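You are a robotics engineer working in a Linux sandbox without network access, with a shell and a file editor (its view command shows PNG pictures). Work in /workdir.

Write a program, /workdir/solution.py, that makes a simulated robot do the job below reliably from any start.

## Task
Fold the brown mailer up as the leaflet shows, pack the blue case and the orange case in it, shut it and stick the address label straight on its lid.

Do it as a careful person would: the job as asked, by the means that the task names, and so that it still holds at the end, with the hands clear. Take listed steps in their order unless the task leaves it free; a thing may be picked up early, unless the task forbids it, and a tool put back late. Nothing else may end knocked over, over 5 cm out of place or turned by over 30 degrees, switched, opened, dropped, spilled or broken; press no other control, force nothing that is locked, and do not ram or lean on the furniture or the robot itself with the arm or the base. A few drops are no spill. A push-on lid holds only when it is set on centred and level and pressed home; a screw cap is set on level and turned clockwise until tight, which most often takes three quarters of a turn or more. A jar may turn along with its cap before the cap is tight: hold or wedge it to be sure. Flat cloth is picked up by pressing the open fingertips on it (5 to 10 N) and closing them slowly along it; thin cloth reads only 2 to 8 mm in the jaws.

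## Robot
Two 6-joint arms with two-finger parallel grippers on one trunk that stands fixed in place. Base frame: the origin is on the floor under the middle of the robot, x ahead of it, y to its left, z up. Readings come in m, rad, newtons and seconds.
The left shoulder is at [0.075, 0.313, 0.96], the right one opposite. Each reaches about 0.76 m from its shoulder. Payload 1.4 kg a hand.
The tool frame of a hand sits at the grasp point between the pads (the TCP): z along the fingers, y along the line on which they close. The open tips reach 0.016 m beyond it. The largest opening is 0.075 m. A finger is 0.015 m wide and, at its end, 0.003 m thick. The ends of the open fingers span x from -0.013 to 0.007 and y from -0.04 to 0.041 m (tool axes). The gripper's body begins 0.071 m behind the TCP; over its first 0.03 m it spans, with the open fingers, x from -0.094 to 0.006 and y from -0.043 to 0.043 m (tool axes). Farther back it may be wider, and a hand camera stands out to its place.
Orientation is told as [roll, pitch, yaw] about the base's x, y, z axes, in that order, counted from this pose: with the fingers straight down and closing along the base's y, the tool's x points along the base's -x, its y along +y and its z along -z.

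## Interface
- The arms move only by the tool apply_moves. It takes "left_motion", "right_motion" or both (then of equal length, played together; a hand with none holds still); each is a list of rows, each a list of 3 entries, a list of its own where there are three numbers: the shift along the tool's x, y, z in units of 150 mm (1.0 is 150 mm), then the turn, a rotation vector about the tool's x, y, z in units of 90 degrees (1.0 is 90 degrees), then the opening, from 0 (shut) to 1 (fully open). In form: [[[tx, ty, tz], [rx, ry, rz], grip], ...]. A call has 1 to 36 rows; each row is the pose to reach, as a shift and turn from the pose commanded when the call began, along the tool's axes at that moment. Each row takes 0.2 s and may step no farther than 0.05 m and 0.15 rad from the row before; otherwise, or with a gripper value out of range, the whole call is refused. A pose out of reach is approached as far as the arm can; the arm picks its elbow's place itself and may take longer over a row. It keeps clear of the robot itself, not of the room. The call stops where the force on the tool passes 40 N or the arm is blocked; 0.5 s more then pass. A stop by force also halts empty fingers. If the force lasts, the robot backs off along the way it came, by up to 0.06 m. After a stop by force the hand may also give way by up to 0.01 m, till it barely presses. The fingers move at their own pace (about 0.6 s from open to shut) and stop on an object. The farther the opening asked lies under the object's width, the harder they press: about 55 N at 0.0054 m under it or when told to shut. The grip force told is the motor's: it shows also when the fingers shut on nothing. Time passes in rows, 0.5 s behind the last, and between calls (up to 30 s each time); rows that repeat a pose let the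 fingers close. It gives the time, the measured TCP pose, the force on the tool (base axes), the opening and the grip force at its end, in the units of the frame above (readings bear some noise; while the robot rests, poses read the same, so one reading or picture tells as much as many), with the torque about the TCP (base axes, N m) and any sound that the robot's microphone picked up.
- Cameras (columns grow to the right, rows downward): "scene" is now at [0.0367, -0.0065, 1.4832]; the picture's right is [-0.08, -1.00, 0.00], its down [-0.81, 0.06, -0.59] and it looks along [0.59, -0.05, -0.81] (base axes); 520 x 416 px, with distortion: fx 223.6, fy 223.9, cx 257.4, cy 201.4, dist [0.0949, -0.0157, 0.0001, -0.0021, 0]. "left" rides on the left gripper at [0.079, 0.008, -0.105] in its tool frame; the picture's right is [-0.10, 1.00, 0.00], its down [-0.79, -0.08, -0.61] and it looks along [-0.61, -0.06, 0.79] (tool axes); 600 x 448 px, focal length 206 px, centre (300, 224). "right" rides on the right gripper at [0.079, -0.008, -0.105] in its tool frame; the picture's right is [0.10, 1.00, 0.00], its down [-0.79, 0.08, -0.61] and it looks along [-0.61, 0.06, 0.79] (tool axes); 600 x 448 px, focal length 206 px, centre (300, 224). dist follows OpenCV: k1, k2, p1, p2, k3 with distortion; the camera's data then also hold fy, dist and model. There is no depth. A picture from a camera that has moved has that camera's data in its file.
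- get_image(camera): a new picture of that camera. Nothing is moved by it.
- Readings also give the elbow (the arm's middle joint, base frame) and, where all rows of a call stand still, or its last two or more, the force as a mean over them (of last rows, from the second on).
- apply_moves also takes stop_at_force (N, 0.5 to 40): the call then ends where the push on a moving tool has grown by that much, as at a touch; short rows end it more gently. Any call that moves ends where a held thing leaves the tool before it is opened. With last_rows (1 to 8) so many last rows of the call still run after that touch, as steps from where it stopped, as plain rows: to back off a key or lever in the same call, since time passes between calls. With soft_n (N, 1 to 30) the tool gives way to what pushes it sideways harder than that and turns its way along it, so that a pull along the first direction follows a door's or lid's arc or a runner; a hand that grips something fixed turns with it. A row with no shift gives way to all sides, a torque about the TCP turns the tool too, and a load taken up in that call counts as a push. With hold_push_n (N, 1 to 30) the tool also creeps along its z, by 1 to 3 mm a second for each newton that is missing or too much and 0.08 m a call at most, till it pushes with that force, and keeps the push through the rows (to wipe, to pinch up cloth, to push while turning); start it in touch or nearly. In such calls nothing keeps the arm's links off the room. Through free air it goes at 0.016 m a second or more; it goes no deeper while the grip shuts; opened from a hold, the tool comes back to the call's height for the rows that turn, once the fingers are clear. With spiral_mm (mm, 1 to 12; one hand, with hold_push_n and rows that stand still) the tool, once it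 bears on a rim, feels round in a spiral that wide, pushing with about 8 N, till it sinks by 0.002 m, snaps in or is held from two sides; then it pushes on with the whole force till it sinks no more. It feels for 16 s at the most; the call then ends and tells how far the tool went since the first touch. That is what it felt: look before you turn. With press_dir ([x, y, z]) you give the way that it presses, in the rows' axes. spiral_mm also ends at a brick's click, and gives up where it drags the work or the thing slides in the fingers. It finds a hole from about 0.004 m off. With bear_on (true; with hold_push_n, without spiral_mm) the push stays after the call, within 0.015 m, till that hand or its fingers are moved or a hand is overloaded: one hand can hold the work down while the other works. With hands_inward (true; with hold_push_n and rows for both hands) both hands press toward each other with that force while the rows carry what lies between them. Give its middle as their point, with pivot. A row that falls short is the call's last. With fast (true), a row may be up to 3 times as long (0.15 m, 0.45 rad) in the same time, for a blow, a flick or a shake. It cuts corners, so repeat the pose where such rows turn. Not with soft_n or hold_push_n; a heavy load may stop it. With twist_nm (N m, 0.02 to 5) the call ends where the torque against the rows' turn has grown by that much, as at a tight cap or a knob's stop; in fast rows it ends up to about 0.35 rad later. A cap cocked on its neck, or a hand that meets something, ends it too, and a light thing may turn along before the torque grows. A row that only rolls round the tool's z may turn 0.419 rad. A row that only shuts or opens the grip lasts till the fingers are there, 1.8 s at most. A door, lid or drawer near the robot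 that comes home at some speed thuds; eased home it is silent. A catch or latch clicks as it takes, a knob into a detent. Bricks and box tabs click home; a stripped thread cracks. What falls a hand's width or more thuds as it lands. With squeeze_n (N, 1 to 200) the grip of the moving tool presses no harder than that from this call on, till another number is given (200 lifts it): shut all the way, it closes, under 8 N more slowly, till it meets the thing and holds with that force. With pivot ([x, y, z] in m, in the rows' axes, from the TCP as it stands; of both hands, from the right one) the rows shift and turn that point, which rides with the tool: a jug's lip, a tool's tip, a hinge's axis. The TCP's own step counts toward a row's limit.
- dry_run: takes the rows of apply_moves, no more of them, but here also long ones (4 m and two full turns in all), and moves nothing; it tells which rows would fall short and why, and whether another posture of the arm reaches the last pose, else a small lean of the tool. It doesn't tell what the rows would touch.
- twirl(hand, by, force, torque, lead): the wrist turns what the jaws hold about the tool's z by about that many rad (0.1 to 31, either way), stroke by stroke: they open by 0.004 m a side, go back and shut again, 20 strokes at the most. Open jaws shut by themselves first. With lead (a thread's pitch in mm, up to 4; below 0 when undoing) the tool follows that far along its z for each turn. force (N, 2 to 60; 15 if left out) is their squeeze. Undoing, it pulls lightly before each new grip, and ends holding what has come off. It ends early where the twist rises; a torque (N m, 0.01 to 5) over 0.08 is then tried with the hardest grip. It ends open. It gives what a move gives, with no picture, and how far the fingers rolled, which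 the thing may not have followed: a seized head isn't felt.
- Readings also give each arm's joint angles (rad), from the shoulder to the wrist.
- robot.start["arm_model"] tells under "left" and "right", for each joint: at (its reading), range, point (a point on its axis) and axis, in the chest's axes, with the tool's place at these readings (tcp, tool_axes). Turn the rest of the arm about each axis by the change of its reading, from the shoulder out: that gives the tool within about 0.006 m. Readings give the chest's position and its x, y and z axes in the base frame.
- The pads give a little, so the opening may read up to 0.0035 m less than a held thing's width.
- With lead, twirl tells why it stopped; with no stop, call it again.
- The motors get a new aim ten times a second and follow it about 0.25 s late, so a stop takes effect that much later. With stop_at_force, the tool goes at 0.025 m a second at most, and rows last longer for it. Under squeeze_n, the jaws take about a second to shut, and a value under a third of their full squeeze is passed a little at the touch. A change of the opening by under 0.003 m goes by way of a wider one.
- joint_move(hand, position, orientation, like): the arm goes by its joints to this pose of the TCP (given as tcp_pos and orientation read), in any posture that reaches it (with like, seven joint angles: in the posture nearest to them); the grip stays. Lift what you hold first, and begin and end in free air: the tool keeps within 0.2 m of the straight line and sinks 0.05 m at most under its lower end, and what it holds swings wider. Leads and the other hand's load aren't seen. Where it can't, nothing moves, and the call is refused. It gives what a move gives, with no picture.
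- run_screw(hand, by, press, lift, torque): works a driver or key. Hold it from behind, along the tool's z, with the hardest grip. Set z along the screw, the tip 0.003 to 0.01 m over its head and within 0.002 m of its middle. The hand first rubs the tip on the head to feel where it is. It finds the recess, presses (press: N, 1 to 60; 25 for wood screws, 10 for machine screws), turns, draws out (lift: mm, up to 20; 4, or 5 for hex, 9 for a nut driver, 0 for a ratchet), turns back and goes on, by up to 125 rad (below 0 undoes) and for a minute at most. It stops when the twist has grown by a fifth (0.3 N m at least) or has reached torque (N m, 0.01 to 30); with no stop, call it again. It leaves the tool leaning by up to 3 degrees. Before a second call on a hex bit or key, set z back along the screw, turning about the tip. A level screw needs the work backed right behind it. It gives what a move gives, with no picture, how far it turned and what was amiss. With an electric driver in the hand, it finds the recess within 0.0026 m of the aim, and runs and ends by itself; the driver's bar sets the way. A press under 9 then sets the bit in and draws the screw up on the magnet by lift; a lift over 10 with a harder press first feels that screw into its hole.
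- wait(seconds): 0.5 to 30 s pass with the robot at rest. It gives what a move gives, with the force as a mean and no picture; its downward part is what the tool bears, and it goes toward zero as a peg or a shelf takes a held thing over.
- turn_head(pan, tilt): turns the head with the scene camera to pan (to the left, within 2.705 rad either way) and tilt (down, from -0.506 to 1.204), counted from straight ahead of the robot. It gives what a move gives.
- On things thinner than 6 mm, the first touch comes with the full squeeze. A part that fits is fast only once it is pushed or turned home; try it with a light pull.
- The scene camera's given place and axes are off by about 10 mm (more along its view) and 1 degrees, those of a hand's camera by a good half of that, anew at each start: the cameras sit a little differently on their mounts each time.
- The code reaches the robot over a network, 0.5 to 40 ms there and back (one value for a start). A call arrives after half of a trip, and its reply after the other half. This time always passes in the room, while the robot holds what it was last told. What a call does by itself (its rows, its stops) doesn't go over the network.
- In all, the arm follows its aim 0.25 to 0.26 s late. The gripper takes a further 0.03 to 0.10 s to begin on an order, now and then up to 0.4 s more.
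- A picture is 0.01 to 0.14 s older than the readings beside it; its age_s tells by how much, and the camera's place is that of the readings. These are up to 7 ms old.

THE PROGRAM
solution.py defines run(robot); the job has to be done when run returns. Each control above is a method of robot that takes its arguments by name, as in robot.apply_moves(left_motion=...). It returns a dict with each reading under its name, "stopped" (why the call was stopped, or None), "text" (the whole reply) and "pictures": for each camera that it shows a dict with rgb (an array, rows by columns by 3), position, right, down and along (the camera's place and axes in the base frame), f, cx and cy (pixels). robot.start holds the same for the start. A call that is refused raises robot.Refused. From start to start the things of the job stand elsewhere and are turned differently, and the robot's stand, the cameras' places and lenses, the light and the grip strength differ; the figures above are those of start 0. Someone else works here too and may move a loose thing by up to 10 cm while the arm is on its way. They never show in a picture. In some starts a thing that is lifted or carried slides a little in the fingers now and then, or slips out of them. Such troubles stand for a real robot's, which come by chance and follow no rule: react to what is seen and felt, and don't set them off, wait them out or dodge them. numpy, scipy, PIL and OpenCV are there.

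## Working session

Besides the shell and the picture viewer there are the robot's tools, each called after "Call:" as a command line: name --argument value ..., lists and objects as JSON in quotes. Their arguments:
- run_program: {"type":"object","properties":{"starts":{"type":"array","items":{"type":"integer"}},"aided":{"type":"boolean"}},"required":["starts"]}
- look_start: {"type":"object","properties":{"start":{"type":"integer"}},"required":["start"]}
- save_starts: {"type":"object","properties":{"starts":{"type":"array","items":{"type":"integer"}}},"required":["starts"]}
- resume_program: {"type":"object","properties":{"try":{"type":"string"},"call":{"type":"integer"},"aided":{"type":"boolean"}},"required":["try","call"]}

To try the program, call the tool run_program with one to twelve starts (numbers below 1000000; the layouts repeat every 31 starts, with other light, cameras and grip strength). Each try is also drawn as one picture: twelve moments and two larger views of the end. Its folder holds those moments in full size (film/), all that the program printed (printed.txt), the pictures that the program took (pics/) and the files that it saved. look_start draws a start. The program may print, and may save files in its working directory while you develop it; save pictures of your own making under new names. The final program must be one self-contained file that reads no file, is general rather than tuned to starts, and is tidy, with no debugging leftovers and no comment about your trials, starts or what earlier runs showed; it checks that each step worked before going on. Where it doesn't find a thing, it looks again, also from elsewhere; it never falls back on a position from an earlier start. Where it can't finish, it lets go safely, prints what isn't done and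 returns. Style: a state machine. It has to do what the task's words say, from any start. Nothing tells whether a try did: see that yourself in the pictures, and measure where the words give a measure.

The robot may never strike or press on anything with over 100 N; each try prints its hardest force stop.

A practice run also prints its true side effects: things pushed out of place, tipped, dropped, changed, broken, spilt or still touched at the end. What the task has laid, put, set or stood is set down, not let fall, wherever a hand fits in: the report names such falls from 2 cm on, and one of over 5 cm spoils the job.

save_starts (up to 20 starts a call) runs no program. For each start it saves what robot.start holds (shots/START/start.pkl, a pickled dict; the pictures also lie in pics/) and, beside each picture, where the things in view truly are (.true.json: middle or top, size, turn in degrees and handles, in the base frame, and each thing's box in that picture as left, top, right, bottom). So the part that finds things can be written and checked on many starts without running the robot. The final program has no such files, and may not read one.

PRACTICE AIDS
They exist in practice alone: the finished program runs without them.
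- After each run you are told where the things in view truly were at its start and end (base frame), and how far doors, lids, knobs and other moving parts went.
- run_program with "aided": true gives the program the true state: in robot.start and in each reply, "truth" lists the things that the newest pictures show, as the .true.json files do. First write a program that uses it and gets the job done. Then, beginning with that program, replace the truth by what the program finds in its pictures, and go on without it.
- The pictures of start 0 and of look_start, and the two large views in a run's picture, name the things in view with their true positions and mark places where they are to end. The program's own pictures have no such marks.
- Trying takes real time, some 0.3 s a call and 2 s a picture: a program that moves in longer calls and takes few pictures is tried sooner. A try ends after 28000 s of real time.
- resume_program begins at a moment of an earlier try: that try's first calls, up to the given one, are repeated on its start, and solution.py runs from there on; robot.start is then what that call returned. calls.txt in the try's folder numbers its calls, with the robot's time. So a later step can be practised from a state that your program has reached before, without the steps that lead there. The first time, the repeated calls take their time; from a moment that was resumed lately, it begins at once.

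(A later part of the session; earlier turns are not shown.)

```bash
cd /workdir; sed -n 280,385p src/j_job.py; cat src/g_poses.py
```

```text
            self.meet_side()
        return "roll_side"

    def stand_side(self, **options):
        m, hand = self.mailer, self.side
        self.run(hand, side_way(m, hand, 70, 0, 25, press=1.3), side_way(m, hand, 90, 5, 10, press=1.5), step=0.012, **options)

    def meet_side(self):
        """Bring a fingertip to the outside of a side that stands off the table."""
        m, hand = self.mailer, self.side
        outer, rolled = m[hand + " outer"], m[hand + " top"] + m[hand + " inner"]
        if rolled > 45:
            self.go(hand, side_way(m, hand, outer, rolled, 0, r=42, off=25, grip=0.6))
            self.run(hand, side_way(m, hand, outer, rolled, 0, r=42, off=0, grip=0.6, pull=(-1, -2)), step=0.012)
            self.run(hand, roll_way(m, hand, rolled - 10, 42, 2, (-2, -2.5)), step=0.012)
        else:
            self.go(hand, side_way(m, hand, outer - 15, 0, 50, r=80))
            self.run(hand, side_way(m, hand, outer - 15, 0, 50))
            self.run(hand, side_way(m, hand, 50, 0, 42, press=1.2), step=0.012)

    def nudge_back(self):
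        """Push the back wall upright by the lid's left wing; it has sagged since it was creased."""
        m = self.mailer
        states = [m.but(back=angle) for angle in (m["back"] - 10, m["back"], 86, 100)]
        spots = [state.on("left wing", -104, 160, -6) for state in states]
        scenes = [(max(state, m, key=lambda m: m["back"]), point, None) for state, (point, _) in zip(states, spots)]
        R = self.best_axes("left", scenes, ("left wing",), m.R @ aim(lean(45, 170), -EY), (20, 30, 40, 50, 60, 72))
        ways = [at_tip(point, R, push=Q[:, 2] * force) for (point, Q), force in zip(spots, (0, 0.2, 0.5, 0.8))]
        self.go("left", ways[0])
        self.run("left", *ways[1:], step=0.015, rest=2)
        self.run("left", ways[2].back(0), ways[1].back(0), ways[1].toward(ways[0], 0.5).back(0), step=0.015)
        self.fold(back=85)

    def roll_side(self):
        """Roll the inner wall of a side over the ears and down into the box."""
        m, hand = self.mailer, self.side
        begun = m[hand + " top"] + m[hand + " inner"]
        if begun <= 45:
            self.stand_side()
            self.run(hand, side_way(m, hand, 92, 30, 5, r=36, off=4, press=2), step=0.012)
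        for rolled, r, outside, pull in ((60, 34, 4, (-2, -2)), (80, 34, 18, (-1.5, -3)), (95, 34, 16, (-1.5, -3.5)),
                                         (112, 34, 12, (-1.5, -4)), (128, 35, 2, (-1, -4)), (150, 39, 2, (0, -2)), (162, 44, 2, (0, -1))):
            if begun <= 45:
                self.run(hand, roll_way(m, hand, rolled, r, outside, pull), step=0.012)
            elif rolled > begun - 10:
                self.run(hand, roll_way(m, hand, rolled, max(r, 42), 2, pull), step=0.012)
        self.fold(side_done(hand))
        return "seat_side"

    def seat_side(self):
        """Squeeze a rolled side lightly and stroke it downward, till the tab of its inner wall clicks into the floor."""
        hand = self.side
        way = side_grip(self.mailer, hand).but(EZ * 0.003)
        for squeeze, lift in ((20, 0), (35, 0.002), (50, 0.004)):
            self.run(hand, way.but(EZ * lift), rest=6, squeeze_n=squeeze, step=0.005)
            width = self[hand].gap
            note('grip', self.reply[hand + '_grip_force'])  #DEV
            if width < 0.0105:
                break
            self.run(hand, way.but(EZ * lift, width / OPENING + 0.12), rest=1)
        if not 0.005 < width < 0.014 or self.lag(hand) > 0.025:
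            raise Trouble("the %s side didn't roll over" % hand)
        for _ in range(7):
            light = way.but(EZ * 0.004, width / OPENING)
            self.run(hand, way.but(grip=0.18), way.but(EZ * 0.007, 0.18), light, rest=3, squeeze_n=200)
            before = self[hand].tip()[2]
            self.move({hand: [light.but(push=-14 * EZ), light.but(-EZ * 0.014, push=-14 * EZ)]}, ramp=4, step=0.003, rest=2)
            slid = before - self[hand].tip()[2] > 0.007
            self.run(hand, light.but(-EZ * 0.011), ramp=8)
            self.run(hand, way.but(-EZ * 0.007, 0.18), rest=1)
            if self.clicked and slid:
                break
            width += -0.0003 if slid else 0.0005
        self.run(hand, way.but(grip=0.18), step=0.005)
        if not self.clicked:
            raise Trouble("the tab of the %s side didn't click home" % hand)
        self.done.add(hand + " side")
        return "swap_hands" if hand == "left" else "place_box"

    def swap_hands(self):
        """Hold the box by its finished side, and carry it to where the right hand has room."""
        if not self.shut("left", 50, side_grip(self.mailer, "left"), (5, 16)):
            raise Trouble("the left hand didn't get hold of the side wall")
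        self.side = "right"
        if not self.parked("right"):
            self.let_go("right", 0.25, 0.07)
            self.go("right", PARK["right"].but([0.05, 0.12, 0]))
        self.fold(front=83)
        self.carry_box(self.stations["right"])
        self.measure({"back": 3, "lid": 3})
        return "fold_ears"

    def review_side(self):
        """See how far a side has got, and take hold of the box again if it was lost."""
        hand, holder = self.side, OTHER[self.side]
        self.withdraw(hand)
        if self[holder].holds:
            self.ease(holder)
        else:
            self.withdraw(holder)
        stages = [side_folds(hand, *folds) for folds in ((3, 0), (30, 0), (50, 0), (52, 60), (60, 110), (90, 180))]
        m = self.measure({"back": 6, "lid": 3, hand + " outer": 8, hand + " inner": 12}, [stages])
        if not self[holder].holds and hand + " side" not in self.done and hand == "left":
            return "review_front"
        if not self[holder].holds or hand + " side" in self.done:
            self.take_side()


# ---------------------------------------------------------------- waypoints on the mailer (degrees and millimetres)

FRONT_GRASP = (42, 19, 33)
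HANG = {"roll": 17, "pitch": -32}
SIDE_SWING = {"left": 25, "right": 28}
FLAP_LEAN = {"left": 32, "right": 44}
BENDING_X = -6
PACKING_LEAN = 25
CASE_LEANS = (25, 10, 40, -5, 55, -20, -35)


def heading(azimuth, rise, swing=0, camera=1):
    """Tool axes with one pad above the other: the wrist lies toward an azimuth, raised, then swung toward the camera's side."""
    return rot_z(azimuth * DEG) @ aim(lean(90 - rise, 0), EY * camera) @ rot_y(-swing * DEG)


def across(hand, forward, outward):
    """Tool axes with the jaws across the front and back of the box, leaning to its front and to the hand's own side."""
    s = -SIDE[hand]
    return rot_x(forward * DEG) @ rot_y(s * outward * DEG) @ aim(-EZ, s * EX)


def astride(hand, outward, forward):
    """Tool axes with the jaws across a side wall, leaning to the hand's own side and to the front."""
    return rot_y(-SIDE[hand] * outward * DEG) @ rot_x(forward * DEG) @ aim(-EZ, -EY)


def finger_toward(R, way):
    return np.sign(R[:, 1] @ way)


def turned(way, point, vector, shift=(0, 0, 0)):
    Q = rot(vector)
    return Way(point + Q @ (way.p - point) + shift, Q @ way.R, way.grip, way.push)


def side_folds(hand, outer, rolled):
    """The folds of a side: its outer wall, and the two creases that roll the inner wall over it."""
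    return {hand + " outer": outer, hand + " top": rolled / 2, hand + " inner": rolled / 2}


def side_done(hand):
    return side_folds(hand, 90, 180) | {hand + " front ear": 89, hand + " back ear": 89, "back": 83}


def end_way(m, lift, r, tilt, grip, above=0, inward=0, up=0, down=0):
    """The left hand's lower fingertip at the end of the flat left side, which is lifted by an angle."""
    along, normal = rot_y(lift * DEG) @ -EX, rot_y(lift * DEG) @ EZ
    R = m.R @ heading(180, 90 - tilt)
    return at_tip(m.at(*[-FLOOR_X, -24, 1.5] + along * r + normal * above), R, grip, finger_toward(R, -EZ),
                  m.way(*normal * up - along * inward - EZ * down))


def hanging(m):
    """The blank as it hangs from the left hand, with its flap on the table and its front wall up in the air."""
    return m.but(HANG, propped=1)


def lifted_way(m):
    """The left hand holding the hanging blank by the end of its left side."""
    return at_tip(m.at(-184, -22, 8), m.R @ rot_x(-2 * DEG) @ heading(180, 3), push=(0, 0, 0.3))


def front_way(m, grasp, push=(0, 0)):
    """The right hand on the front wall, wherever the folds put that. The push is to the back and up."""
    x, r, swing = grasp
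    point, Q = m.on("front", x, -FLOOR_Y - r)
    return at_tip(point, Q @ heading(-90, 0, swing), push=m.way(0, *push))


def spun(m, to, t):
    """The mailer part of the way to another place, turning about the middle of its back crease."""
    return m.placed((0, FLOOR_Y), m.at(0, FLOOR_Y, 0) * (1 - t) + to.at(0, FLOOR_Y, 0) * t, m["yaw"] + (to["yaw"] - m["yaw"]) * t)


def swung_back(m, to, t):
    """The mailer, held by its front wall, part of the way from being creased to another place: it turns first."""
    place = m.placed((0, FLOOR_Y), spun(m, to, t ** 4).at(0, FLOOR_Y, 0), m["yaw"] + (to["yaw"] - m["yaw"]) * t)
    return place.but(plate=84 - 36 * t ** 0.5, front=2, z=0.01)


def side_way(m, hand, outer, rolled, tilt, r=38, y=-8, off=6, above=0, grip=0, press=0, pull=(0, 0)):
    """A fingertip on the outside of a side's inner wall, r from its crease. The pull is outward and up."""
    s = -SIDE[hand]
    point, Q = m.but(side_folds(hand, outer, rolled)).on(hand + " inner", s * (145 + r), y, -off)
    R = m.R @ astride(hand, tilt, SIDE_SWING[hand])
    return at_tip(point + EZ * above / 1000, R, grip, finger_toward(R, m.R @ rot_y(s * tilt * DEG) @ EX * -s),
                  Q[:, 2] * press + m.way(s * pull[0], 0, pull[1]))


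def roll_way(m, hand, rolled, r, outside, pull):
    """One fingertip on the inner wall of an upright side, and the other one some way outside the side."""
    inside = abs(m.own(side_way(m, hand, 92, rolled, 0, r, off=0).tip)[0])
    return side_way(m, hand, 92, rolled, 0, r, off=0, grip=(85 + outside - inside) / 75, pull=pull)


def side_grip(m, hand, grip=0):
    """The jaws round a finished side wall; further forward if the lid's wing is in the way."""
    y, forward = (-15, 50) if m[hand + " wing"] > 45 else (0, 25)
    return at_tip(m.at(-SIDE[hand] * 80, y, 14), m.R @ astride(hand, 0, forward), grip)


def case_grip(case, grip, forward=PACKING_LEAN):
    """The jaws round a case, leaning along it."""
    return at_tip(case.at(0, 0, 8), case.R @ astride("left", 0, forward), grip)


def flap_slope(m):
    """How far the tuck flap leans forward."""
    return m["back"] + m["lid"] + m["flap"] - 90


def flap_grip(m, hand, x, tilt, grip=0.0, push=(0, 0)):
    """The jaws round the tuck flap, near its crease. The push is to the back and up."""
    point = m.on("flap", x, FLAP_Y + 12 + 2.5 * grip)[0]
    return at_tip(point, m.R @ across(hand, tilt, FLAP_LEAN[hand]), grip, push=m.way(0, *push))


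def flap_press(m, tilt, grip, off=2, press=0, down=0):
    """The left hand's front fingertip on the outside of the tuck flap."""
    point, Q = m.on("flap", -12, FLAP_Y + 37, -off)
    R = m.R @ across("left", tilt, 35)
    return at_tip(point, R, grip, finger_toward(R, m.way(0, -1, 0)), Q[:, 2] * press - EZ * down)


def flap_span(m, tilt, r, down, forward=0):
    """The left hand's front fingertip on the tuck flap and its other one on the lid, which keeps the flap bent."""
    point, (crease, Q) = m.on("flap", -12, FLAP_Y + r, 0)[0], m.on("lid", -12, FLAP_Y, 0)
    R = m.R @ across("left", tilt, 35)
    front = finger_toward(R, m.way(0, -1, 0))
    gap = (crease - point) @ Q[:, 2] / (-front * R[:, 1] @ Q[:, 2])
    return at_tip(point, R, gap / OPENING, front, m.way(0, -forward, -down))


def lid_press(m, off=0, press=0):
    """The right hand's closed fingertips on the lid."""
    point, Q = m.on("lid", 45, LID_Y + 75, -off)
    return at_tip(point, m.R @ across("right", 0, 40), push=Q[:, 2] * press)


def label_way(thing, hold, point, grip, rise=25, down=0):
    """The right hand as it holds the label (swing, camera's side), at a point in the label's own frame or in the box's."""
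    swing, camera = hold
    return at_tip(thing.at(*point), thing.R @ heading(-90, rise, swing * camera, camera), grip, push=-EZ * down)


def wipe_way(m, x, y, z, down=0):
    return at_tip(m.at(x, y, z), m.R @ aim(lean(30, 160), -EX), push=-EZ * down)
```

```bash
cd /workdir; cat src/i_skills.py
```

```text
# ---------------------------------------------------------------- small skills that the steps share

class Moved(Trouble):
    """A thing isn't where it was a moment ago."""


def apart(a, b):
    """About how far the rim of a thing is from where it was."""
    return np.linalg.norm(a.middle - b.middle) + 0.1 * abs(wrap(a["yaw"] - b["yaw"], 360)) * DEG


class Skills(Layout):
    def fold(self, changes=None, **more):
        self.mailer = self.mailer.but(changes, **more)

    def measure(self, free=None, guesses=(), view=None):
        """Lay the mailer as it is believed to be onto a new picture, and keep the result if it fits.
        guesses holds, for each part that is in doubt, a list of the folds that it may have."""
        view = view or self.look()

        def fitted(m):
            for options in guesses:
                m = max((m.but(folds) for folds in options), key=view.filling)
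            return Fit(m, [view], LOOSE | (free or {}))

        fit = fitted(self.mailer)
        if fit.share < 0.7:
            m = fit.thing
            rough, _ = search(view, m, view.evidence("card"), range(-40, 41, 5),
                              (m["x"] - 0.13, m["x"] + 0.13), (m["y"] - 0.13, m["y"] + 0.13))
            fit = max(fit, fitted(rough), key=lambda fit: fit.count)
        dev_fit(self, fit, free, [view])  #DEV
        if fit.share < 0.55 or fit.count < 25:
            raise Trouble("the mailer doesn't look as it should")
        self.mailer = fit.thing
        return self.mailer

    def confirm(self, free=None):
        """Make sure that the mailer has stayed in its place while the hands came near."""
        before = self.mailer
        if apart(self.measure(free), before) > 0.012:
            raise Moved("the mailer has been moved")
        return self.mailer

    def best_axes(self, hand, scenes, touching, usual, tilts):
        """Axes for a closed hand whose tip is to follow some points: (mailer, point, way of the other hand) for each moment."""
        spaces = [self.space(hand, m, other) for m, _, other in scenes]

        def rooms(R):
            ways = [at_tip(point, R) for _, point, _ in scenes]
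            for way, (m, _, _) in zip(ways, scenes):
                yield min(0.2 * self[hand].joint_margin(way), clearing(way, m, touching[0]) + 0.008)
            for space, way in zip(spaces, ways):
                gaps = space.gaps(way)
                yield min(gap + 0.014 * (name in touching) for name, gap in gaps.items())
                yield 0.25 * min(gaps[name] for name in space.blocks)

        R, room = best_of([(0.003 * np.linalg.norm(R - usual), R) for _, R in leanings(tilts)], rooms, 0.012)
        note("axes", hand, touching[0], "room %.0f off %.0f" % (room * 1000, np.linalg.norm(rotvec(usual.T @ R)) / DEG))  #DEV
        if room < -0.004:
            raise Trouble("the %s hand has no room at the %s" % (hand, touching[0]))
        return R

    def press_on(self, way, hand, force):
        """Come down on a waypoint gently from just above it, and bear on it."""
        self.run(hand, way.but(EZ * 0.01), way.but(EZ * 0.004), way, way.but(push=-2 * EZ), way.but(push=-force * EZ), step=0.008, ramp=3)
        excess = np.linalg.norm(self[hand].force) - 26
        note("press", force, self[hand].force)  #DEV
        if excess > 0:
            self.run(hand, way.but(push=-max(force - excess, 0.6 * force) * EZ))

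    def ease(self, hand):
        """Take the push off a hand; gives its waypoint."""
        way = self[hand].goal.but(push=(0, 0, 0))
        self.run(hand, way, ramp=5)
        return way

    def lift_off(self, hand, height=0.03):
        self.run(hand, self.ease(hand).but(EZ * height))

    def let_go(self, hand, grip, distance):
        way = self.ease(hand)
        self.run(hand, way.but(grip=grip), rest=1, squeeze_n=200)
        self.run(hand, way.back(distance, grip))

    def shut(self, hand, squeeze=200, way=None, between=(1.2, 4)):
        """Close the jaws. Tells whether they hold something whose width is between two figures (mm)."""
        arm = self[hand]
        self.run(hand, (way or arm.goal).but(grip=0), rest=2, squeeze_n=squeeze)
        for _ in range(5):
            if arm.squeeze < 10:
                self.run(hand, arm.goal, rest=2)
        arm.holds, arm.taken_at, arm.load = arm.gap * (between[0] < arm.gap * 1000 < between[1]), arm.goal, None
        return arm.holds > 0

    def lag(self, hand):
        """How far the fingertips are from where they were sent."""
        return np.linalg.norm(self[hand].tip() - self[hand].goal.tip)

    def withdraw(self, hand):
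        """Let go and draw a hand back from the work, whatever it was doing."""
        arm = self[hand]
        if not self.parked(hand):
            start = arm.now.but(grip=min(1.0, arm.gap / OPENING + 0.15 * (arm.gap > 0.001)))
            space = self.space(hand, but=("mailer",))
            ends = [start.back(back).but(EZ * up) for back, up in ((0.06, 0), (0.04, 0.03), (0, 0.05), (0.02, 0.01))]
            end = max(ends, key=lambda way: min(space.gap(way), 0.005))
            arm.holds = 0.0
            self.move({hand: [arm.now.but(grip=arm.goal.grip), start, start, end]}, step=0.02, ramp=5, squeeze_n=200)
            self.park(hand)

    def clear_hands(self):
        """Lower what the left hand has lifted to where it was taken from, and draw both hands back."""
        arm = self["left"]
        if arm.holds and arm.goal.p[2] > arm.taken_at.p[2] + 0.015:
            self.withdraw("right")
            far = np.linalg.norm((arm.goal.p - arm.taken_at.p)[:2]) > 0.02
            high = arm.goal.but(EZ * far * max(0, TABLE + 0.085 - arm.goal.tip[2]), push=(0, 0, 0))
            over = arm.taken_at.but(EZ * (high.tip - arm.taken_at.tip))
            self.move({"left": [high, *self.space("left").line(high, over), arm.taken_at]}, step=0.02)
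        for hand in sorted(HANDS, key=lambda hand: self[hand].holds):
            self.withdraw(hand)

    def follow(self, hand, steps, limit):
        """Lead a hand through (waypoint, panel axes) pairs, adding up to a limit the force that its lag shows to be missing.
        Tells whether it kept up."""
        extra = np.zeros(3)
        for way, Q in steps:
            self.run(hand, way.but(push=way.push + Q @ extra), step=0.015)
            if self.lag(hand) > 0.021:
                return False
            extra += 0.7 * Q.T @ self[hand].stiffness(way) @ (way.tip - self[hand].tip())
            extra *= min(1, limit / np.linalg.norm(extra))
        return self.lag(hand) < 0.012

    def overbend(self, hand, panel, spot, top, force, usual, tilts, other_states=(), counter=None):
        """Push a small panel round its crease with the closed fingertips, far enough for it to stay upright.
        With counter, the other hand pushes back at the end."""
        m = self.mailer

        def on(angle, m=m):
            point, Q = m.but({panel: angle}).on(panel, *spot, -4.5)
            return point + EZ * 0.006 * (angle < -20), Q

        angles = (-30, 0, 35, 70, 105, 135, top)
        scenes = [(state.but({panel: max(a, 0)}), on(a, state)[0], None) for state in (m, *other_states) for a in angles]
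        R = self.best_axes(hand, scenes, (panel, "lid") if "wing" in panel else (panel,), m.R @ usual, tilts)

        def way(angle, share=0.0):
            point, Q = on(angle)
            return at_tip(point, R, push=Q[:, 2] * force * share)

        self.go(hand, way(-33))
        self.run(hand, way(-5), way(12, 0.8), way(30, 1), step=0.012)
        if not self.follow(hand, [(way(a, 1), on(a)[1]) for a in (60, 90, 120, 140, top, top)], limit=2):
            self.run(hand, self[hand].now.but(grip=0), way(20), way(20).back(0.03), step=0.015)
            raise Trouble("the %s is stuck" % panel)
        if counter:
            self.run_both({hand: way(top, 1.6), OTHER[hand]: counter})
        self.wait(2)
        dev_moved(self, {}, True)  #DEV
        if counter:
            self.run_both({hand: way(top, 0.8), OTHER[hand]: counter.but(push=-3 * EZ)})
        self.run(hand, way(130, 0.4), way(100), way(70), step=0.015)
        away = max((way(70).back(0.03), way(70).but(EZ * 0.03)), key=lambda way: min(self[hand].joint_margin(way), 0.05))
        self.run(hand, away, step=0.015)
        self.fold({panel: 90})

    def take_side(self):
        """Take hold of the finished left side with the left hand."""
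        way = side_grip(self.mailer, "left", 0.45)
        self.go("left", way.back(0.075))
        self.confirm({"back": 3, "lid": 4, "flap": 8})
        way = side_grip(self.mailer, "left", 0.45)
        self.run("left", way, step=0.02)
        if not self.shut("left", 50, between=(5, 16)):
            raise Trouble("the left hand didn't get hold of the side wall")

    def carry_box(self, to):
        """Set the box down elsewhere with the left hand, which holds its side."""
        start = side_grip(self.mailer, "left")
        self.fold(x=to["x"], y=to["y"], yaw=to["yaw"])
        end = side_grip(self.mailer, "left")
        self.run("left", start, start.but(EZ * 0.012), end.but(EZ * 0.012), end, end.but(push=-4 * EZ), ramp=5, step=0.02)

    # ------------------------------------------------------------ the cases

    def spot_case(self, name):
        """Find a case with the scene camera, and failing that with the left hand's from above the table."""
        case = self.find_case(name, self.look())
        if case is None:
            self.park()
            case = self.find_case(name, self.look())
        for x, y in ((0.35, 0.3), (0.45, 0.1)):
            if case is None:
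                self.go("left", Way([x, y, 1.0], DOWN @ rot_y(-0.5), 1.0))
                case = self.find_case(name, self.look("left"))
        if case is None:
            raise Trouble("the %s case isn't to be seen" % name)
        self.cases[name] = case

    def case_hold(self, name, case, leans=CASE_LEANS):
        """The end (as the case named from it) and lean at which the left hand best takes a case, and the room that it has."""
        options = [(1e-4 * abs(forward - PACKING_LEAN), (case.but(yaw=case["yaw"] + turn), forward))
                   for turn in (0, 180) for forward in leans]
        hold, room = best_of(options, lambda hold: [self.case_room(name, hold[0], self.mailer, hold[1])], 0.015)
        return *hold, room

    def check_case(self, name, case):
        """See from close by where a case lies exactly."""
        seen = self.find_case(name, self.look("left"), (case["x"] - 0.03, case["x"] + 0.03), (case["y"] - 0.03, case["y"] + 0.03))
        if seen:
            seen = seen.but(yaw=case["yaw"] + wrap(seen["yaw"] - case["yaw"], 180))
        if not seen or apart(seen, case) > 0.025:
            raise Moved("the %s case has been moved" % name)
        self.cases[name] = seen
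        return seen

    def pull_case(self, name):
        """Draw a case that is hard to take hold of to a better place, with both fingertips on its top."""
        case, space = self.cases[name], self.space("left", but=(name, "other arm"))
        home = np.degrees(np.arctan2(*(shoulder("left") - case.middle)[1::-1]))
        things, rim = self.obstacles([name]).values(), rim_points(self.mailer, 0.01)

        def way(place, R, up=0.0, push=(0, 0, 0)):
            return at_tip(place.at(0, 0, 17) + EZ * up, rot_z((place["yaw"] - case["yaw"]) * DEG) @ R, 0.42, push=push)

        def gaps(option):
            R, place = option
            yield space.gap(way(case, R)) - 0.002
            yield space.gap(way(case, R, 0.04)) - 0.002
            yield space.gap(way(place, R)) - 0.002
            for step in (case.toward(place, t) for t in (0.4, 0.7, 1)):
                yield min(step.distance(rim).min(), *(thing.distance(rim_points(step) - EZ * 0.006).min() for thing in things)) + 0.004
            yield place["x"] - self.bench.edge - 0.035
            yield self.case_hold(name, place, CASE_LEANS[:3])[2] - 0.004

        axes = [(1e-4 * tilt, aim(lean(tilt, home + side), rot_z((home + side) * DEG)[:, 0])) for tilt in (25, 40, 55) for side in (0, -30, 30)]
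        places = [(0.03 * far + 5e-5 * (abs(turn) + abs(side)), case.but(x=case["x"] + far * np.cos((home + side) * DEG), y=case["y"] + far * np.sin((home + side) * DEG), yaw=case["yaw"] + turn))
                  for far in (0.03, 0.06, 0.09, 0.13, 0.17) for side in (0, -35, 35, -70, 70) for turn in (0, -30, 30)]
        (R, place), room = best_of([(a + b, (R, place)) for a, R in axes for b, place in places], gaps, 0.01)
        note("pull", name, case, place, "room %.0f" % (room * 1000))  #DEV
        if room < -0.004:
            raise Trouble("the %s case is out of reach" % name)
        self.go("left", way(case, R, 0.04))
        seen = self.check_case(name, case)
        case, place = seen, place.but(yaw=seen["yaw"] + place["yaw"] - case["yaw"])
        self.press_on(way(case, R), "left", 6)
        drag = 2.7 * unit(place.middle - case.middle) - 6 * EZ
        self.run("left", *[way(case.toward(place, t), R, push=drag) for t in np.linspace(0, 1, 6)], step=0.015, rest=1)
        self.run("left", way(place, R, push=-6 * EZ), way(place, R), way(place, R, 0.05))
        self.cases[name] = place
        self.cases[name] = self.find_case(name, self.look("left"), (place["x"] - 0.06, place["x"] + 0.06), (place["y"] - 0.06, place["y"] + 0.06)) or place

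    def take_case(self, name, case, forward):
        """Close the left hand on a case; gives the case as it lay."""
        self.go("left", case_grip(case, 0.9, forward).but(EZ * 0.05))
        case = self.check_case(name, case)
        self.run("left", case_grip(case, 0.9, forward), step=0.015)
        if not self.shut("left", 50, between=(38, 48)):
            raise Moved("the left hand missed the %s case" % name)
        arm, inside = self["left"], [case.at(x, y, 8) for x in (-14, 14) for y in np.linspace(-31, 31, 5)]
        arm.load = (inside - arm.goal.p) @ arm.goal.R
        del self.cases[name]
        return case

    def move_case(self, name, balls, room):
        """Take a case out of some balls, if there is a place with more room than it has."""
        for _ in range(3):
            case, forward, reach = self.case_hold(name, self.cases[name])
            if reach > 0.004:
                break
            self.pull_case(name)
        place, better = self.parking_place(name, balls, forward)
        if better > room + 0.004:
            case = self.take_case(name, case, forward)
            end = case_grip(place, 0, forward)
            self.run("left", case_grip(case, 0, forward).but(EZ * 0.035, push=EZ), step=0.025)
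            self.go("left", end.but(EZ * 0.035, push=EZ), margin=0.015)
            self.run("left", end.but(EZ * 0.006), end.but(push=-1.5 * EZ), step=0.01, rest=1)
            self.run("left", end.but(grip=0.9), rest=1, squeeze_n=200)
            self.run("left", end.but(EZ * 0.05, 0.9))
            self.cases[name] = place

    def pack_case(self, name, x):
        """Lay a case into the open box, x from its middle."""
        case, forward, _ = self.case_hold(name, self.cases[name], [PACKING_LEAN])
        case = self.take_case(name, case, forward)
        self.run("left", case_grip(case, 0).but(EZ * 0.035, push=EZ), step=0.025)
        m = self.confirm({"back": 3, "lid": 3})

        def way(y, z, grip=0.0):
            return case_grip(Case(x=m.at(x, y, 0)[0], y=m.at(x, y, 0)[1], z=z / 1000, yaw=m["yaw"]), grip)

        self.go("left", way(-8, 82).but(push=EZ))
        self.run("left", way(6, 62), way(6, 40), way(4, 10), way(4, 3).but(push=-1.5 * EZ), step=0.012, rest=1)
        self.run("left", way(4, 3, 0.69), rest=1, squeeze_n=200)
        self.run("left", way(2, 30, 0.69), way(-8, 85, 0.69), step=0.02)

    def case_in_box(self, name, view):
        """Where a case lies flat on the floor of the box, in the box's own millimetres; None if it doesn't."""
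        m = self.mailer
        start = Case(x=m["x"], y=m["y"], z=CARD, yaw=m["yaw"])
        rough, filled = search(view, start, view.evidence(name), range(-30, 31, 10), (m["x"] - 0.07, m["x"] + 0.07),
                               (m["y"] - 0.07, m["y"] + 0.07), height=0.015, step=0.003)
        x, y, _ = m.own(rough.middle)
        note("in box", name, "filled %.2f at %.0f %.0f %.0f" % (filled, x, y, wrap(rough["yaw"] - m["yaw"], 180))); compare(self)  #DEV
        return x if filled > 0.04 and abs(x) < 60 and abs(y) < 28 else None

    # ------------------------------------------------------------ sliding the flat blank

    def slide_stroke(self, to, force=6):
        """Slide the blank to another place under one fingertip of each hand."""
        m = self.mailer
        spots = [(x * s, y) for s in (1, -1) for x, y in ((110, 0), (110, 30), (110, -30), (170, 0), (100, -75), (55, -75), (100, 75),
                                                          (50, 130), (50, 175), (95, 160), (40, 222), (55, 0))] + [(0, -70), (0, 222), (0, 150)]

        def way(hand, spot, t, z=3, down=0, drag=0):
            here, ahead = (blank_between(m, to, k).at(*spot, z) for k in (t, t + 0.01))
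            return at_tip(here, aim(lean(20, SIDE[hand] * 135), -EX), push=down * (drag * unit(ahead - here + 1e-9) - EZ))

        def room(hand, spot):
            space, ways = self.space(hand, but=("mailer", "other arm")), [way(hand, spot, t) for t in (0, 0.5, 1)]
            return min(min(space.gap(w, ["table"]), w.tip[0] - self.bench.edge - 0.005) for w in ways)

        def spread(pair):
            return min(0.28, *((way("left", pair[0], t).p - way("right", pair[1], t).p)[1] for t in (0, 0.5, 1)))

        def ease(hand, spot):
            return min(0.25, *(self[hand].joint_margin(way(hand, spot, t)) for t in (0, 0.5, 1)))

        usable = [{spot: ease(hand, spot) for spot in spots if room(hand, spot) > 0.012} for hand in HANDS]
        pair = max(((a, b) for a in usable[0] for b in usable[1]), default=None,
                   key=lambda pair: spread(pair) + 0.4 * (usable[0][pair[0]] + usable[1][pair[1]]))
        if pair is None or spread(pair) < 0.1:
            raise Trouble("the hands find no places on the blank to slide it by")
        chosen = dict(zip(HANDS, pair))
        for hand in sorted(HANDS, key=lambda h: SIDE[h] * (self[h].goal.p - way(h, chosen[h], 0).p)[1]):
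            self.go(hand, way(hand, chosen[hand], 0, 35))
        m = self.confirm()
        n = int(max(np.linalg.norm(way(h, chosen[h], 1).p - way(h, chosen[h], 0).p) for h in HANDS) / 0.014) + 2
        self.run_both({h: [way(h, s, 0, 18), way(h, s, 0, 8), way(h, s, 0), way(h, s, 0, down=force)] for h, s in chosen.items()}, step=0.012)
        self.run_both({h: [way(h, s, t, down=force, drag=0.62) for t in np.linspace(0, 1, n)] for h, s in chosen.items()}, rest=1)
        self.run_both({h: [way(h, s, 1, down=force), way(h, s, 1), way(h, s, 1, 40)] for h, s in chosen.items()}, ramp=3)
        self.mailer = to
        self.measure({"x": 0.01, "y": 0.01, "yaw": 5})
```

```bash
cd /workdir; cat src/f_cell.py; cat dev/hooks.py
```

```text
# ---------------------------------------------------------------- the robot at its table

CASES = ("blue", "orange")
FINGER_ENDS = np.array([[0.005, -0.039, TIP], [0.005, 0.039, TIP]])
SHIFT_PER_WRIST_OFFSET = np.array([0.19, 0, -0.04])
LOOSE = {"x": 0.006, "y": 0.006, "yaw": 3}
ADRIFT = {"x": 0.008, "y": 0.008, "z": 0.012, "yaw": 2, "roll": 3, "pitch": 3}


def lean(tilt, toward):
    """The way that the fingers point when the wrist leans by some degrees toward an azimuth."""
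    return rot_z(toward * DEG) @ rot_y(tilt * DEG) @ -EZ


def leanings(tilts, step=20):
    """Tool axes of many kinds, each with how far it leans."""
    return [(tilt, aim(lean(tilt, toward), rot_z(camera * DEG)[:, 0])) for tilt in tilts
            for toward in (range(0, 360, step) if tilt else [0]) for camera in range(0, 360, step)]


def camera_of(picture):
    return np.array(picture["position"], float), np.array([picture["right"], picture["down"], picture["along"]], float).T


class Cell(Rig):
    """The robot together with what it knows of the things on its table."""

    def __init__(self, robot):
        super().__init__(robot)
        self.mailer = self.bench = self.feeder = self.label = self.scene_camera = None
        self.cases, self.warmth, self.lens = {}, {}, {}
        for hand in HANDS:
            (p, R), (at, axes) = self[hand].read, camera_of(robot.start["pictures"][hand])
            self.lens[hand] = R.T @ (at - p), R.T @ axes

    # ------------------------------------------------------------ going places

    def obstacles(self, but=()):
        things = self.cases | {"feeder": self.feeder, "bench": self.bench}
        return {name: thing for name, thing in things.items() if thing is not None and name not in but}

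    def space(self, hand, mailer=None, other=None, but=()):
        return Space(self[hand], self.obstacles(but), None if "mailer" in but else mailer or self.mailer,
                     None if "other arm" in but else other or self[OTHER[hand]].now)

    def run(self, hand, *ways, **options):
        """Lead one hand through waypoints that nothing should stop it on."""
        self.run_both({hand: list(ways)}, **options)

    def run_both(self, paths, **options):
        arrived = self.move(paths, **options)
        for hand, arm in self.arms.items():
            if arm.goal.grip:
                arm.holds = 0.0
            elif arm.gap < 0.25 * arm.holds:
                arm.holds = 0.0
                raise Slipped("what the %s hand held has slipped out" % hand)
        if not arrived:
            raise Trouble("a move was stopped: %s" % (self.reply["stopped"] or "out of reach"))

    def go(self, hand, way, margin=0.02, **space):
        """Take a hand to a waypoint through free air."""
        space, start = self.space(hand, **space), self[hand].goal
        ways = space.route(start, way, margin) or space.route(start, way, margin / 3) or space.route(start, way, -0.003)
        if not ways:
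            raise Trouble("the %s arm finds no clear way" % hand)
        self.run(hand, *ways, step=0.045, turn=0.14)

    def park(self, *hands):
        for hand in hands or HANDS:
            if not self.parked(hand):
                self.go(hand, PARK[hand])

    def parked(self, hand):
        return np.linalg.norm(self[hand].goal.p - PARK[hand].p) < 0.01

    # ------------------------------------------------------------ looking

    def camera_at(self, hand, p, R):
        """Where a hand's camera is when its tool is at a pose."""
        arm, (at, axes) = self[hand], self.lens[hand]
        return p + R @ (arm.mount_p + arm.mount_R @ at), R @ arm.mount_R @ axes

    def look(self, camera="scene"):
        reply = self.robot.get_image(camera=camera)
        picture = reply["pictures"][camera]
        if camera == "scene":
            p, R = self.scene_camera or camera_of(picture)
        else:
            p, R = self.camera_at(camera, *self[camera].pose)
        view = View(picture, p, R, self.warmth.get(camera), np.vstack([arm_balls(h, self[h].now) for h in HANDS]))
        if view.warmth is None:
            view.warmth = self.warmth[camera] = table_warmth(view)
        dev_view(self, camera, view, reply)  #DEV
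        return view

    def peer(self, hand, point, eye):
        """A view of a point, which a hand's camera takes from a place in the room."""
        space, (at, axes) = self.space(hand), self.camera_at(hand, np.zeros(3), np.eye(3))
        options = []
        for _, R in leanings((0, 20, 40, 60)):
            off = np.linalg.norm(unit(point - eye) @ R @ axes - unit([0, -0.5, 1]))
            if off < 0.4:
                options.append((0.02 * off, Way(eye - R @ at, R, 1.0)))
        way, room = best_of(options, lambda way: [space.gap(way)], 0.03)
        note("peer room %.0f" % (room * 1000))  #DEV
        if room < 0.003:
            raise Trouble("the %s hand has no room to look from" % hand)
        self.go(hand, way)
        return self.look(hand)

    def find_blank(self, view, free):
        """Look for the flat blank anywhere on the table."""
        rough, _ = search(view, Mailer(x=0.42), view.evidence("card"), range(0, 360, 6), (0.15, 0.7), (-0.35, 0.4), step=0.005)
        return Fit(rough, [view], free)

    def find_case(self, name, view, x=(0.15, 0.78), y=(-0.35, 0.55)):
        start = Case(x=np.mean(x), y=np.mean(y))
        rough, filled = search(view, start, view.evidence(name), range(0, 180, 12), x, y, height=0.012, step=0.003)
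        fit = Fit(rough, [view], {"x": 0.004, "y": 0.004, "yaw": 8}, name)
        note("case", name, "filled %.2f" % filled, fit)  #DEV
        return fit.thing if filled > 0.15 and fit.count > 12 and fit.share > 0.28 else None

    def find_label(self, view):
        """The white label on the dark feeder, from which it stands out toward the robot."""
        feeder, filled = search(view, Feeder(x=0.5, y=-0.3), view.evidence("dark"), range(0, 90, 10),
                                (self.bench.edge + 0.07, 0.78), (-0.5, 0.1), height=0.05)
        rough, bright = search(view, Label(x=feeder["x"], y=feeder["y"], z=0.075), view.evidence("bright"), range(-175, 0, 10),
                               (feeder["x"] - 0.07, feeder["x"]), (feeder["y"] - 0.06, feeder["y"] + 0.06), height=0.075, step=0.003)
        fit = Fit(rough, [view], {"x": 0.004, "y": 0.004, "yaw": 6}, "bright")
        note("label filled %.2f %.2f" % (filled, bright), fit)  #DEV
        if filled < 0.05 or bright < 0.25 or fit.share < 0.5:
            raise Trouble("the label isn't to be seen")
        self.set_label(fit.thing)

    def set_label(self, label):
        x, y, _ = label.at(0, 48, 0)
        self.label, self.feeder = label, Feeder(x=x, y=y, yaw=label["yaw"])

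    def survey(self, view):
        """Find the cases, the label with its feeder and the rest of what stands on the table."""
        for name in CASES:
            self.cases[name] = self.find_case(name, view)
        self.bench = Bench(view, [])
        self.find_label(view)
        things = [thing for thing in (self.mailer, self.feeder, self.label, *self.cases.values()) if thing]
        self.bench = Bench(view, things)

    # ------------------------------------------------------------ learning where the hands and cameras truly are

    def sighting_poses(self, hand, count):
        """Postures as different as can be from which a hand's camera sees much of the blank."""
        space, random = self.space(hand, other=PARK[OTHER[hand]]), np.random.default_rng(1)
        rim, poses = carried(self.mailer.slabs(), *rim_of(self.mailer, 0.03)[:2]), []
        for _ in range(6000):
            tip = self.mailer.at(0, 40, 0) + random.uniform([-0.17, -0.12, 0.07], [0.12, 0.3, 0.17]) * [1, SIDE[hand], 1]
            way = at_tip(tip, aim(lean(random.uniform(0, 70), random.uniform(0, 360)), random.normal(size=3) * [1, 1, 0]), 1.0)
            at, axes = self.camera_at(hand, way.p, way.R)
            x, y, z = ((rim - at) @ axes).T
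            seen = (z > 0.08) & (z < 0.4) & (abs(x) < 1.3 * z) & (y > -z) & (y < 0.25 * abs(x) - 0.1 * z)
            if seen.mean() > 0.5 and space.gap(way) > 0.04:
                poses.append(way)
                if len(poses) == 8 * count:
                    break
        if len(poses) < count:
            raise Trouble("the %s hand finds too few places to look at the blank from" % hand)
        joints = np.array([joints_for(hand, way.p, way.R) for way in poses]) * [1.5, 1, 1, 1, 1.5, 0.7]
        apart = np.linalg.norm(joints[:, None] - joints, axis=2)
        chosen, tour = [apart.sum(1).argmin()], []
        while len(chosen) < count:
            chosen.append(apart[chosen].min(0).argmax())
        while chosen:
            tour.append(min(chosen, key=lambda k: apart[tour[-1], k] if tour else 0))
            chosen.remove(tour[-1])
        return [poses[k] for k in tour]

    def sight_blank(self, view):
        """The pose of a view's camera in the blank's own frame, or None if the blank isn't well seen."""
        m = self.mailer
        rough, _ = search(view, m, view.evidence("card"), range(-9, 10, 3), (m["x"] - 0.08, m["x"] + 0.08),
                          (m["y"] - 0.08, m["y"] + 0.08), step=0.005)
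        for start in (m, rough):
            fit = Fit(start, [view], ADRIFT)
            fit = Fit(fit.thing, [view], {name: size / 2 for name, size in ADRIFT.items()})
            if fit.count > 90 and fit.share > 0.8:
                return fit.thing.own(view.p) / 1000, fit.thing.R.T @ view.R

    def calibrate(self, count=11):
        """Work out the errors of the joints and of the cameras' mounts from many pictures of the flat blank."""
        shots, tips = [], {(hand, finger): [] for hand in HANDS for finger in (0, 1)}
        first = self.sight_blank(self.look())
        for hand in HANDS:
            for way in self.sighting_poses(hand, count):
                self.go(hand, way, margin=0.035)
                view = self.look(hand)
                shots.append([hand, sagged(hand, joints_for(hand, *self[hand].read)), view, None])
                for finger in (0, 1):
                    pixel = fingertip(view.rgb, finger)
                    if pixel is not None:
                        tips[hand, finger].append((pixel - view.centre) / view.focal)
            self.park(hand)
        last = self.sight_blank(self.look())
        if not first or not last or np.linalg.norm(first[0] - last[0]) > 0.012:
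            raise Trouble("the blank didn't lie still while it was looked at")
        for _ in range(3):
            for shot in shots:
                hand, q, view, sighting = shot
                view.p, view.R = self.camera_by_joints(hand, q)
                shot[3] = sighting or self.sight_blank(view)
            self.solve_errors([(hand, q, *sighting) for hand, q, _, sighting in shots if sighting], tips)
            if all(shot[3] for shot in shots):
                break
        note("sightings", [sum(1 for shot in shots if shot[0] == h and shot[3]) for h in HANDS], [len(t) for t in tips.values()])  #DEV
        if not all(tips.values()) or any(sum(1 for shot in shots if shot[0] == h and shot[3]) < 6 for h in HANDS):
            raise Trouble("the hands' cameras saw too little")
        self.scene_camera = self.mailer.at(*last[0] * 1000), self.mailer.R @ last[1]

    def camera_by_joints(self, hand, q):
        p, R = chain(hand, q + self[hand].offsets)[:2]
        return self.camera_at(hand, p + self[hand].shift, R)

    def solve_errors(self, sightings, tips):
        """Fit the blank's place and each arm's joint offsets, shift and camera mount to the sightings and the fingertips."""
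        def adopt(values):
            for arm, v in zip(self.arms.values(), values[3:].reshape(2, 15)):
                arm.offsets, arm.shift = v[:6], v[6:9] + v[3] * SHIFT_PER_WRIST_OFFSET
                arm.mount_p, arm.mount_R = v[9:12], rot(v[12:])
            self.mailer = self.mailer.but(x=values[0], y=values[1], yaw=values[2])

        def misses(values):
            adopt(values)
            out = [(values - usual) / spread]
            for hand, q, at, axes in sightings:
                p, R = self.camera_by_joints(hand, q)
                turn = rotvec(R @ (self.mailer.R @ axes).T)
                out += [(p - self.mailer.at(*at * 1000) + np.cross(turn, -EZ * at[2])) / 0.001, turn / (0.3 * DEG)]
            for (hand, finger), seen in tips.items():
                if seen:
                    p, R = self.camera_at(hand, np.zeros(3), np.eye(3))
                    end = (FINGER_ENDS[finger] - p) @ R
                    out.append((end[:2] / end[2] - np.median(seen, 0)) / 0.0015)
            return np.concatenate(out)

        usual = np.r_[self.mailer["x"], self.mailer["y"], self.mailer["yaw"], np.tile(np.r_[USUAL_OFFSETS, USUAL_SHIFT, np.zeros(6)], 2)]
        spread = np.r_[0.03, 0.03, 3, np.tile([0.008, 0.008, 0.012, 0.05, 0.03, 0.04] + [0.004] * 3 + [0.008] * 3 + [0.012] * 3, 2)]
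        solution = least_squares(misses, usual, x_scale=spread, loss="soft_l1", f_scale=1.5, max_nfev=20)
        adopt(solution.x)
        note("solved rms %.2f" % np.sqrt(np.mean(solution.fun ** 2)), *[(np.degrees(a.offsets), a.shift * 1e3) for a in self.arms.values()])  #DEV
        for arm in self.arms.values():
            arm.goal = Way(*arm.pose, arm.goal.grip)


# ---- development hooks
import pickle, time, os, traceback
np.set_printoptions(precision=1, suppress=True, linewidth=250)
LOG = open('log.txt', 'a')
TRUTH, CLOCK, VIEWS = {}, [0.0], []
def true_state(name):
    t = TRUTH.get(name)
    return t and dict(x=t['centre'][0], y=t['centre'][1], yaw=t['yaw'])
def true_folds():
    return {n[13:].replace('wall top','top').replace(' wall','').replace('lid wing','wing').replace('tuck ',''): t['now'] for n, t in TRUTH.items() if 'now' in t and 'mailer' in n}
short = lambda n: ''.join(w[0] for w in n.split()) if ' ' in n else n
def show(a):
    if isinstance(a, Fit): return '%s n%d/%.2f' % (show(a.thing), a.count, a.share) + ' sd ' + ' '.join('%.1f' % (v * (1000 if k in 'xyz' else 1)) for k, v in a.spread.items())
    if isinstance(a, Thing): return '<' + ' '.join('%s %.0f' % (short(k), v * (1000 if k in ('x', 'y', 'z') else 1)) for k, v in a.state.items() if not isinstance(a, Mailer) or k in ('x', 'y', 'z', 'yaw', 'roll', 'pitch', 'plate', 'front', 'back', 'lid', 'flap')) + '>'
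    if isinstance(a, float): return '%.3f' % a
    return str(a).replace('array', '').replace('\n', '')
def note(*a): print('%4.0f' % CLOCK[0], *map(show, a), file=LOG, flush=True)
def dev_truth(reply):
    if 'truth' in reply: TRUTH.update({t['name']: t for t in reply['truth']})
SEEN = {}
def dev_folds(force=False):
    out = []
    for k, v in sorted(true_folds().items()):
        if abs(v - SEEN.get(k, 0)) > (1.5 if k == 'back' else 2.5) or (force and abs(v) > 3): SEEN[k] = v; out.append('%s %.0f' % (short(k), v))
    return ' '.join(out)
def dev_off(m):
    t = TRUTH.get('brown mailer')
    if not t or not m: return ''
    R, c = m.frames['floor']; d = (np.array(t['centre']) - (c + R[:, 2] * .0012)) @ rot_z(m['yaw'] * DEG) * 1000
    return 'm %.0f %.0f %.0f' % tuple(d) + (' %.0fd' % wrap(t['yaw'] - m['yaw'], 360) if t['tilt'] < 60 else '') + (' t%d' % t['tilt'] if t['tilt'] else '')
LAST = {}
def dev_reply(rig, reply):
    CLOCK[0] = reply.get('time', CLOCK[0]); dev_truth(reply); LAST['n'] = LAST.get('n', 0) + 1
    for l in reply['text'].split('\n'):
        if l and (':' not in l or any(k in l for k in ('reach', 'sound', 'heard', 'click', 'stop'))) and 'so far' not in l: note('   >>', l[:200])
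def dev_moved(rig, paths, ok):
    names = [f.name for f in traceback.extract_stack() if f.name not in ('run', 'run_both', 'move', 'dev_moved', 'work', '<module>', '<lambda>')]
    m = getattr(rig, 'mailer', None); folds = dev_folds()
    if m and rig.bench:
        for h in paths:
            near = {k: round(v * 1000) for k, v in Space(rig[h], rig.obstacles()).gaps(rig[h].now).items() if v < 0.004 and k in rig.obstacles() and not (k in CASES and 'case' in ' '.join(names))}
            if near and not (names[-1] in ('take_label', 'shut') and h == 'right' and 'take_label' in names): note('  NEAR', names[-1], h, near)
    if not m or ('go' in names and not folds and ok) or 'calibrate' in names: return
    o = ['  .' + names[-1][:10]]
    for h in paths:
        a = rig[h]; Z = rot_z(m['yaw'] * DEG); w = paths[h][-1]
        o.append('%s(%.0f %.0f %.0f) lag(%.0f %.0f %.0f) g%.1f' % (h[0], *((a.tip() - m.middle * [1, 1, 0] - EZ * TABLE) @ Z * 1000), *((a.tip() - w.tip) @ Z * 1000), a.gap * 1000))
    note(*o, folds, '|', dev_off(m))
def dev_fit(cell, fit, free, views=()):
    if views: dev_save('fit_%d' % views[0].number, dict(state=fit.thing.state, views=[v.number for v in views], free=free, start=cell.mailer.state))
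    T = true_folds(); m = fit.thing
    note('  fit n%d/%.2f' % (fit.count, fit.share), dev_off(m), *['%s %.0f(%s)' % (short(k), m[k] * (1000 if k in 'xyz' else 1), '%.0f' % T[k] if k in T else '') for k in free or {} if k not in ('x', 'y', 'yaw')])
STOP = []
class Halt(Exception): pass
CALLS = [0]
class Counted:
    def __init__(s, robot): s._r = robot
    def __getattr__(s, name):
        f = getattr(s._r, name)
        if name in ('start', 'Refused'): return f
        def call(**k):
            CALLS[0] += 1; r = f(**k); CLOCK[0] = r.get('time', CLOCK[0]); return r
        return call
def dev_state(cell, state):
    note('STATE', state, '#%d' % CALLS[0], 'at', cell.mailer, dev_folds(True), 'cpu %.0f' % time.process_time())
    dev_save('at_%s' % state, freeze(cell.__dict__) | {'_time': CLOCK[0], '_call': CALLS[0]})
    if state in STOP: raise Halt()
def dev_run(robot, stop=(), state=None, before=None):
    import glob
    STOP.extend(stop); dev_truth(robot.start); robot = Counted(robot); t = robot.start.get('time', 0)
    if t > 0:
        for path in sorted(glob.glob('/workdir/runs/*/at_*.pkl'), key=os.path.getmtime, reverse=True):
            d = pickle.load(open(path, 'rb'))
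            if abs(d['_time'] - t) < 0.16 and (not state or path.endswith('at_%s.pkl' % state)): break
        else: note('NO STATE FOR', t); return
        job = object.__new__(Job); job.__dict__.update(getattr(Job, 'dev_defaults', {})); job.__dict__.update(thaw(d)); job.robot, job.reply = robot, robot.start; job.visits = Counter(job.visits)
        state = os.path.basename(path)[3:-4]; CALLS[0] = d.get('_call', 0); CLOCK[0] = t; note('resumed', path)
    else: job = Job(robot)
    try:
        if before: state = before(job) or state
        job.work(*[state] * bool(state)); note('DONE', dev_folds(True))
    except Halt: note('HALT')
    except Exception as e: note('FAIL', repr(e)[:150], [(f.name, f.lineno) for f in traceback.extract_tb(e.__traceback__)][2:], dev_folds(True))
    return job
def dev_side(tag):
    T = true_folds(); a, b, c = (T.get('left ' + k, 0) for k in ('outer', 'top', 'inner'))
    note('  side', tag, '%.1f %.1f %.1f' % (a, b, c), 'end %.1f' % (55.2 * np.sin(a * DEG) + 6.5 * np.sin((a + b) * DEG) + 53.3 * np.sin((a + b + c) * DEG)))
def dev_view(cell, camera, view, reply):
    dev_truth(reply)
    if 'truth' in reply or True:
        v = dict(view.__dict__); v['rgb'] = cv2.imencode('.png', np.uint8(np.clip(view.rgb + .5, 0, 255)))[1]; v['open'] = cv2.imencode('.png', np.uint8(view.open))[1]
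        n = len(VIEWS); VIEWS.append(camera); view.number = n
        with open('views.pkl', 'ab') as f: pickle.dump(dict(n=n, t=CLOCK[0], camera=camera, view=v, belief=cell.mailer and cell.mailer.state, truth=dict(TRUTH)), f)
def dev_save(name, data): pickle.dump(data, open(name + '.pkl', 'wb'))
def freeze(o):
    if isinstance(o, Thing): return ('thing', type(o).__name__, o.state)
    if isinstance(o, (Way, Arm, Bench)): return ('object', type(o).__name__, freeze(o.__dict__))
    if isinstance(o, dict): return {k: freeze(v) for k, v in o.items() if k not in ('robot', 'reply')}
    if isinstance(o, list): return [freeze(v) for v in o]
    return o
def thaw(o):
    if isinstance(o, tuple) and o and isinstance(o[0], str) and o[0] == 'thing': return globals()[o[1]](**o[2])
    if isinstance(o, tuple) and o and isinstance(o[0], str) and o[0] == 'object':
        x = object.__new__(globals()[o[1]]); x.__dict__.update(thaw(o[2])); return x
    if isinstance(o, dict): return {k: thaw(v) for k, v in o.items()}
    if isinstance(o, list): return [thaw(v) for v in o]
    return o
def dev_keep(cell, name):
    dev_save(name, freeze(cell.__dict__)); note('kept', name, cell.reply['time'])
def compare(cell, tag=''):
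    o = [tag]
    for name, t in (('brown mailer', cell.mailer), ('blue case', cell.cases.get('blue')), ('orange case', cell.cases.get('orange')), ('address label', cell.label)):
        s = true_state(name)
        if s and t: o.append('%s %.0f %.0f %.1f' % (name[:4], (t['x'] - s['x']) * 1e3, (t['y'] - s['y']) * 1e3, wrap(t['yaw'] - s['yaw'], 180)))
    note('belief-truth', *o)
def dev_trouble(job, e):
    note('TROUBLE', repr(e)[:150], [(f.name, f.lineno) for f in traceback.extract_tb(e.__traceback__)][1:], dev_folds(True))
def dev_label():
    l, m = TRUTH.get('address label'), TRUTH.get('brown mailer')
    if l and m: note('true label', (np.array(l['centre']) - m['centre']) @ rot_z(m['yaw'] * DEG) * 1000, 'turn', wrap(l['yaw'] - m['yaw'], 180), 'tilt', l['tilt'], l['foot_top_z'])
Job.dev_defaults = dict(clicked=False, visits=Counter())
```

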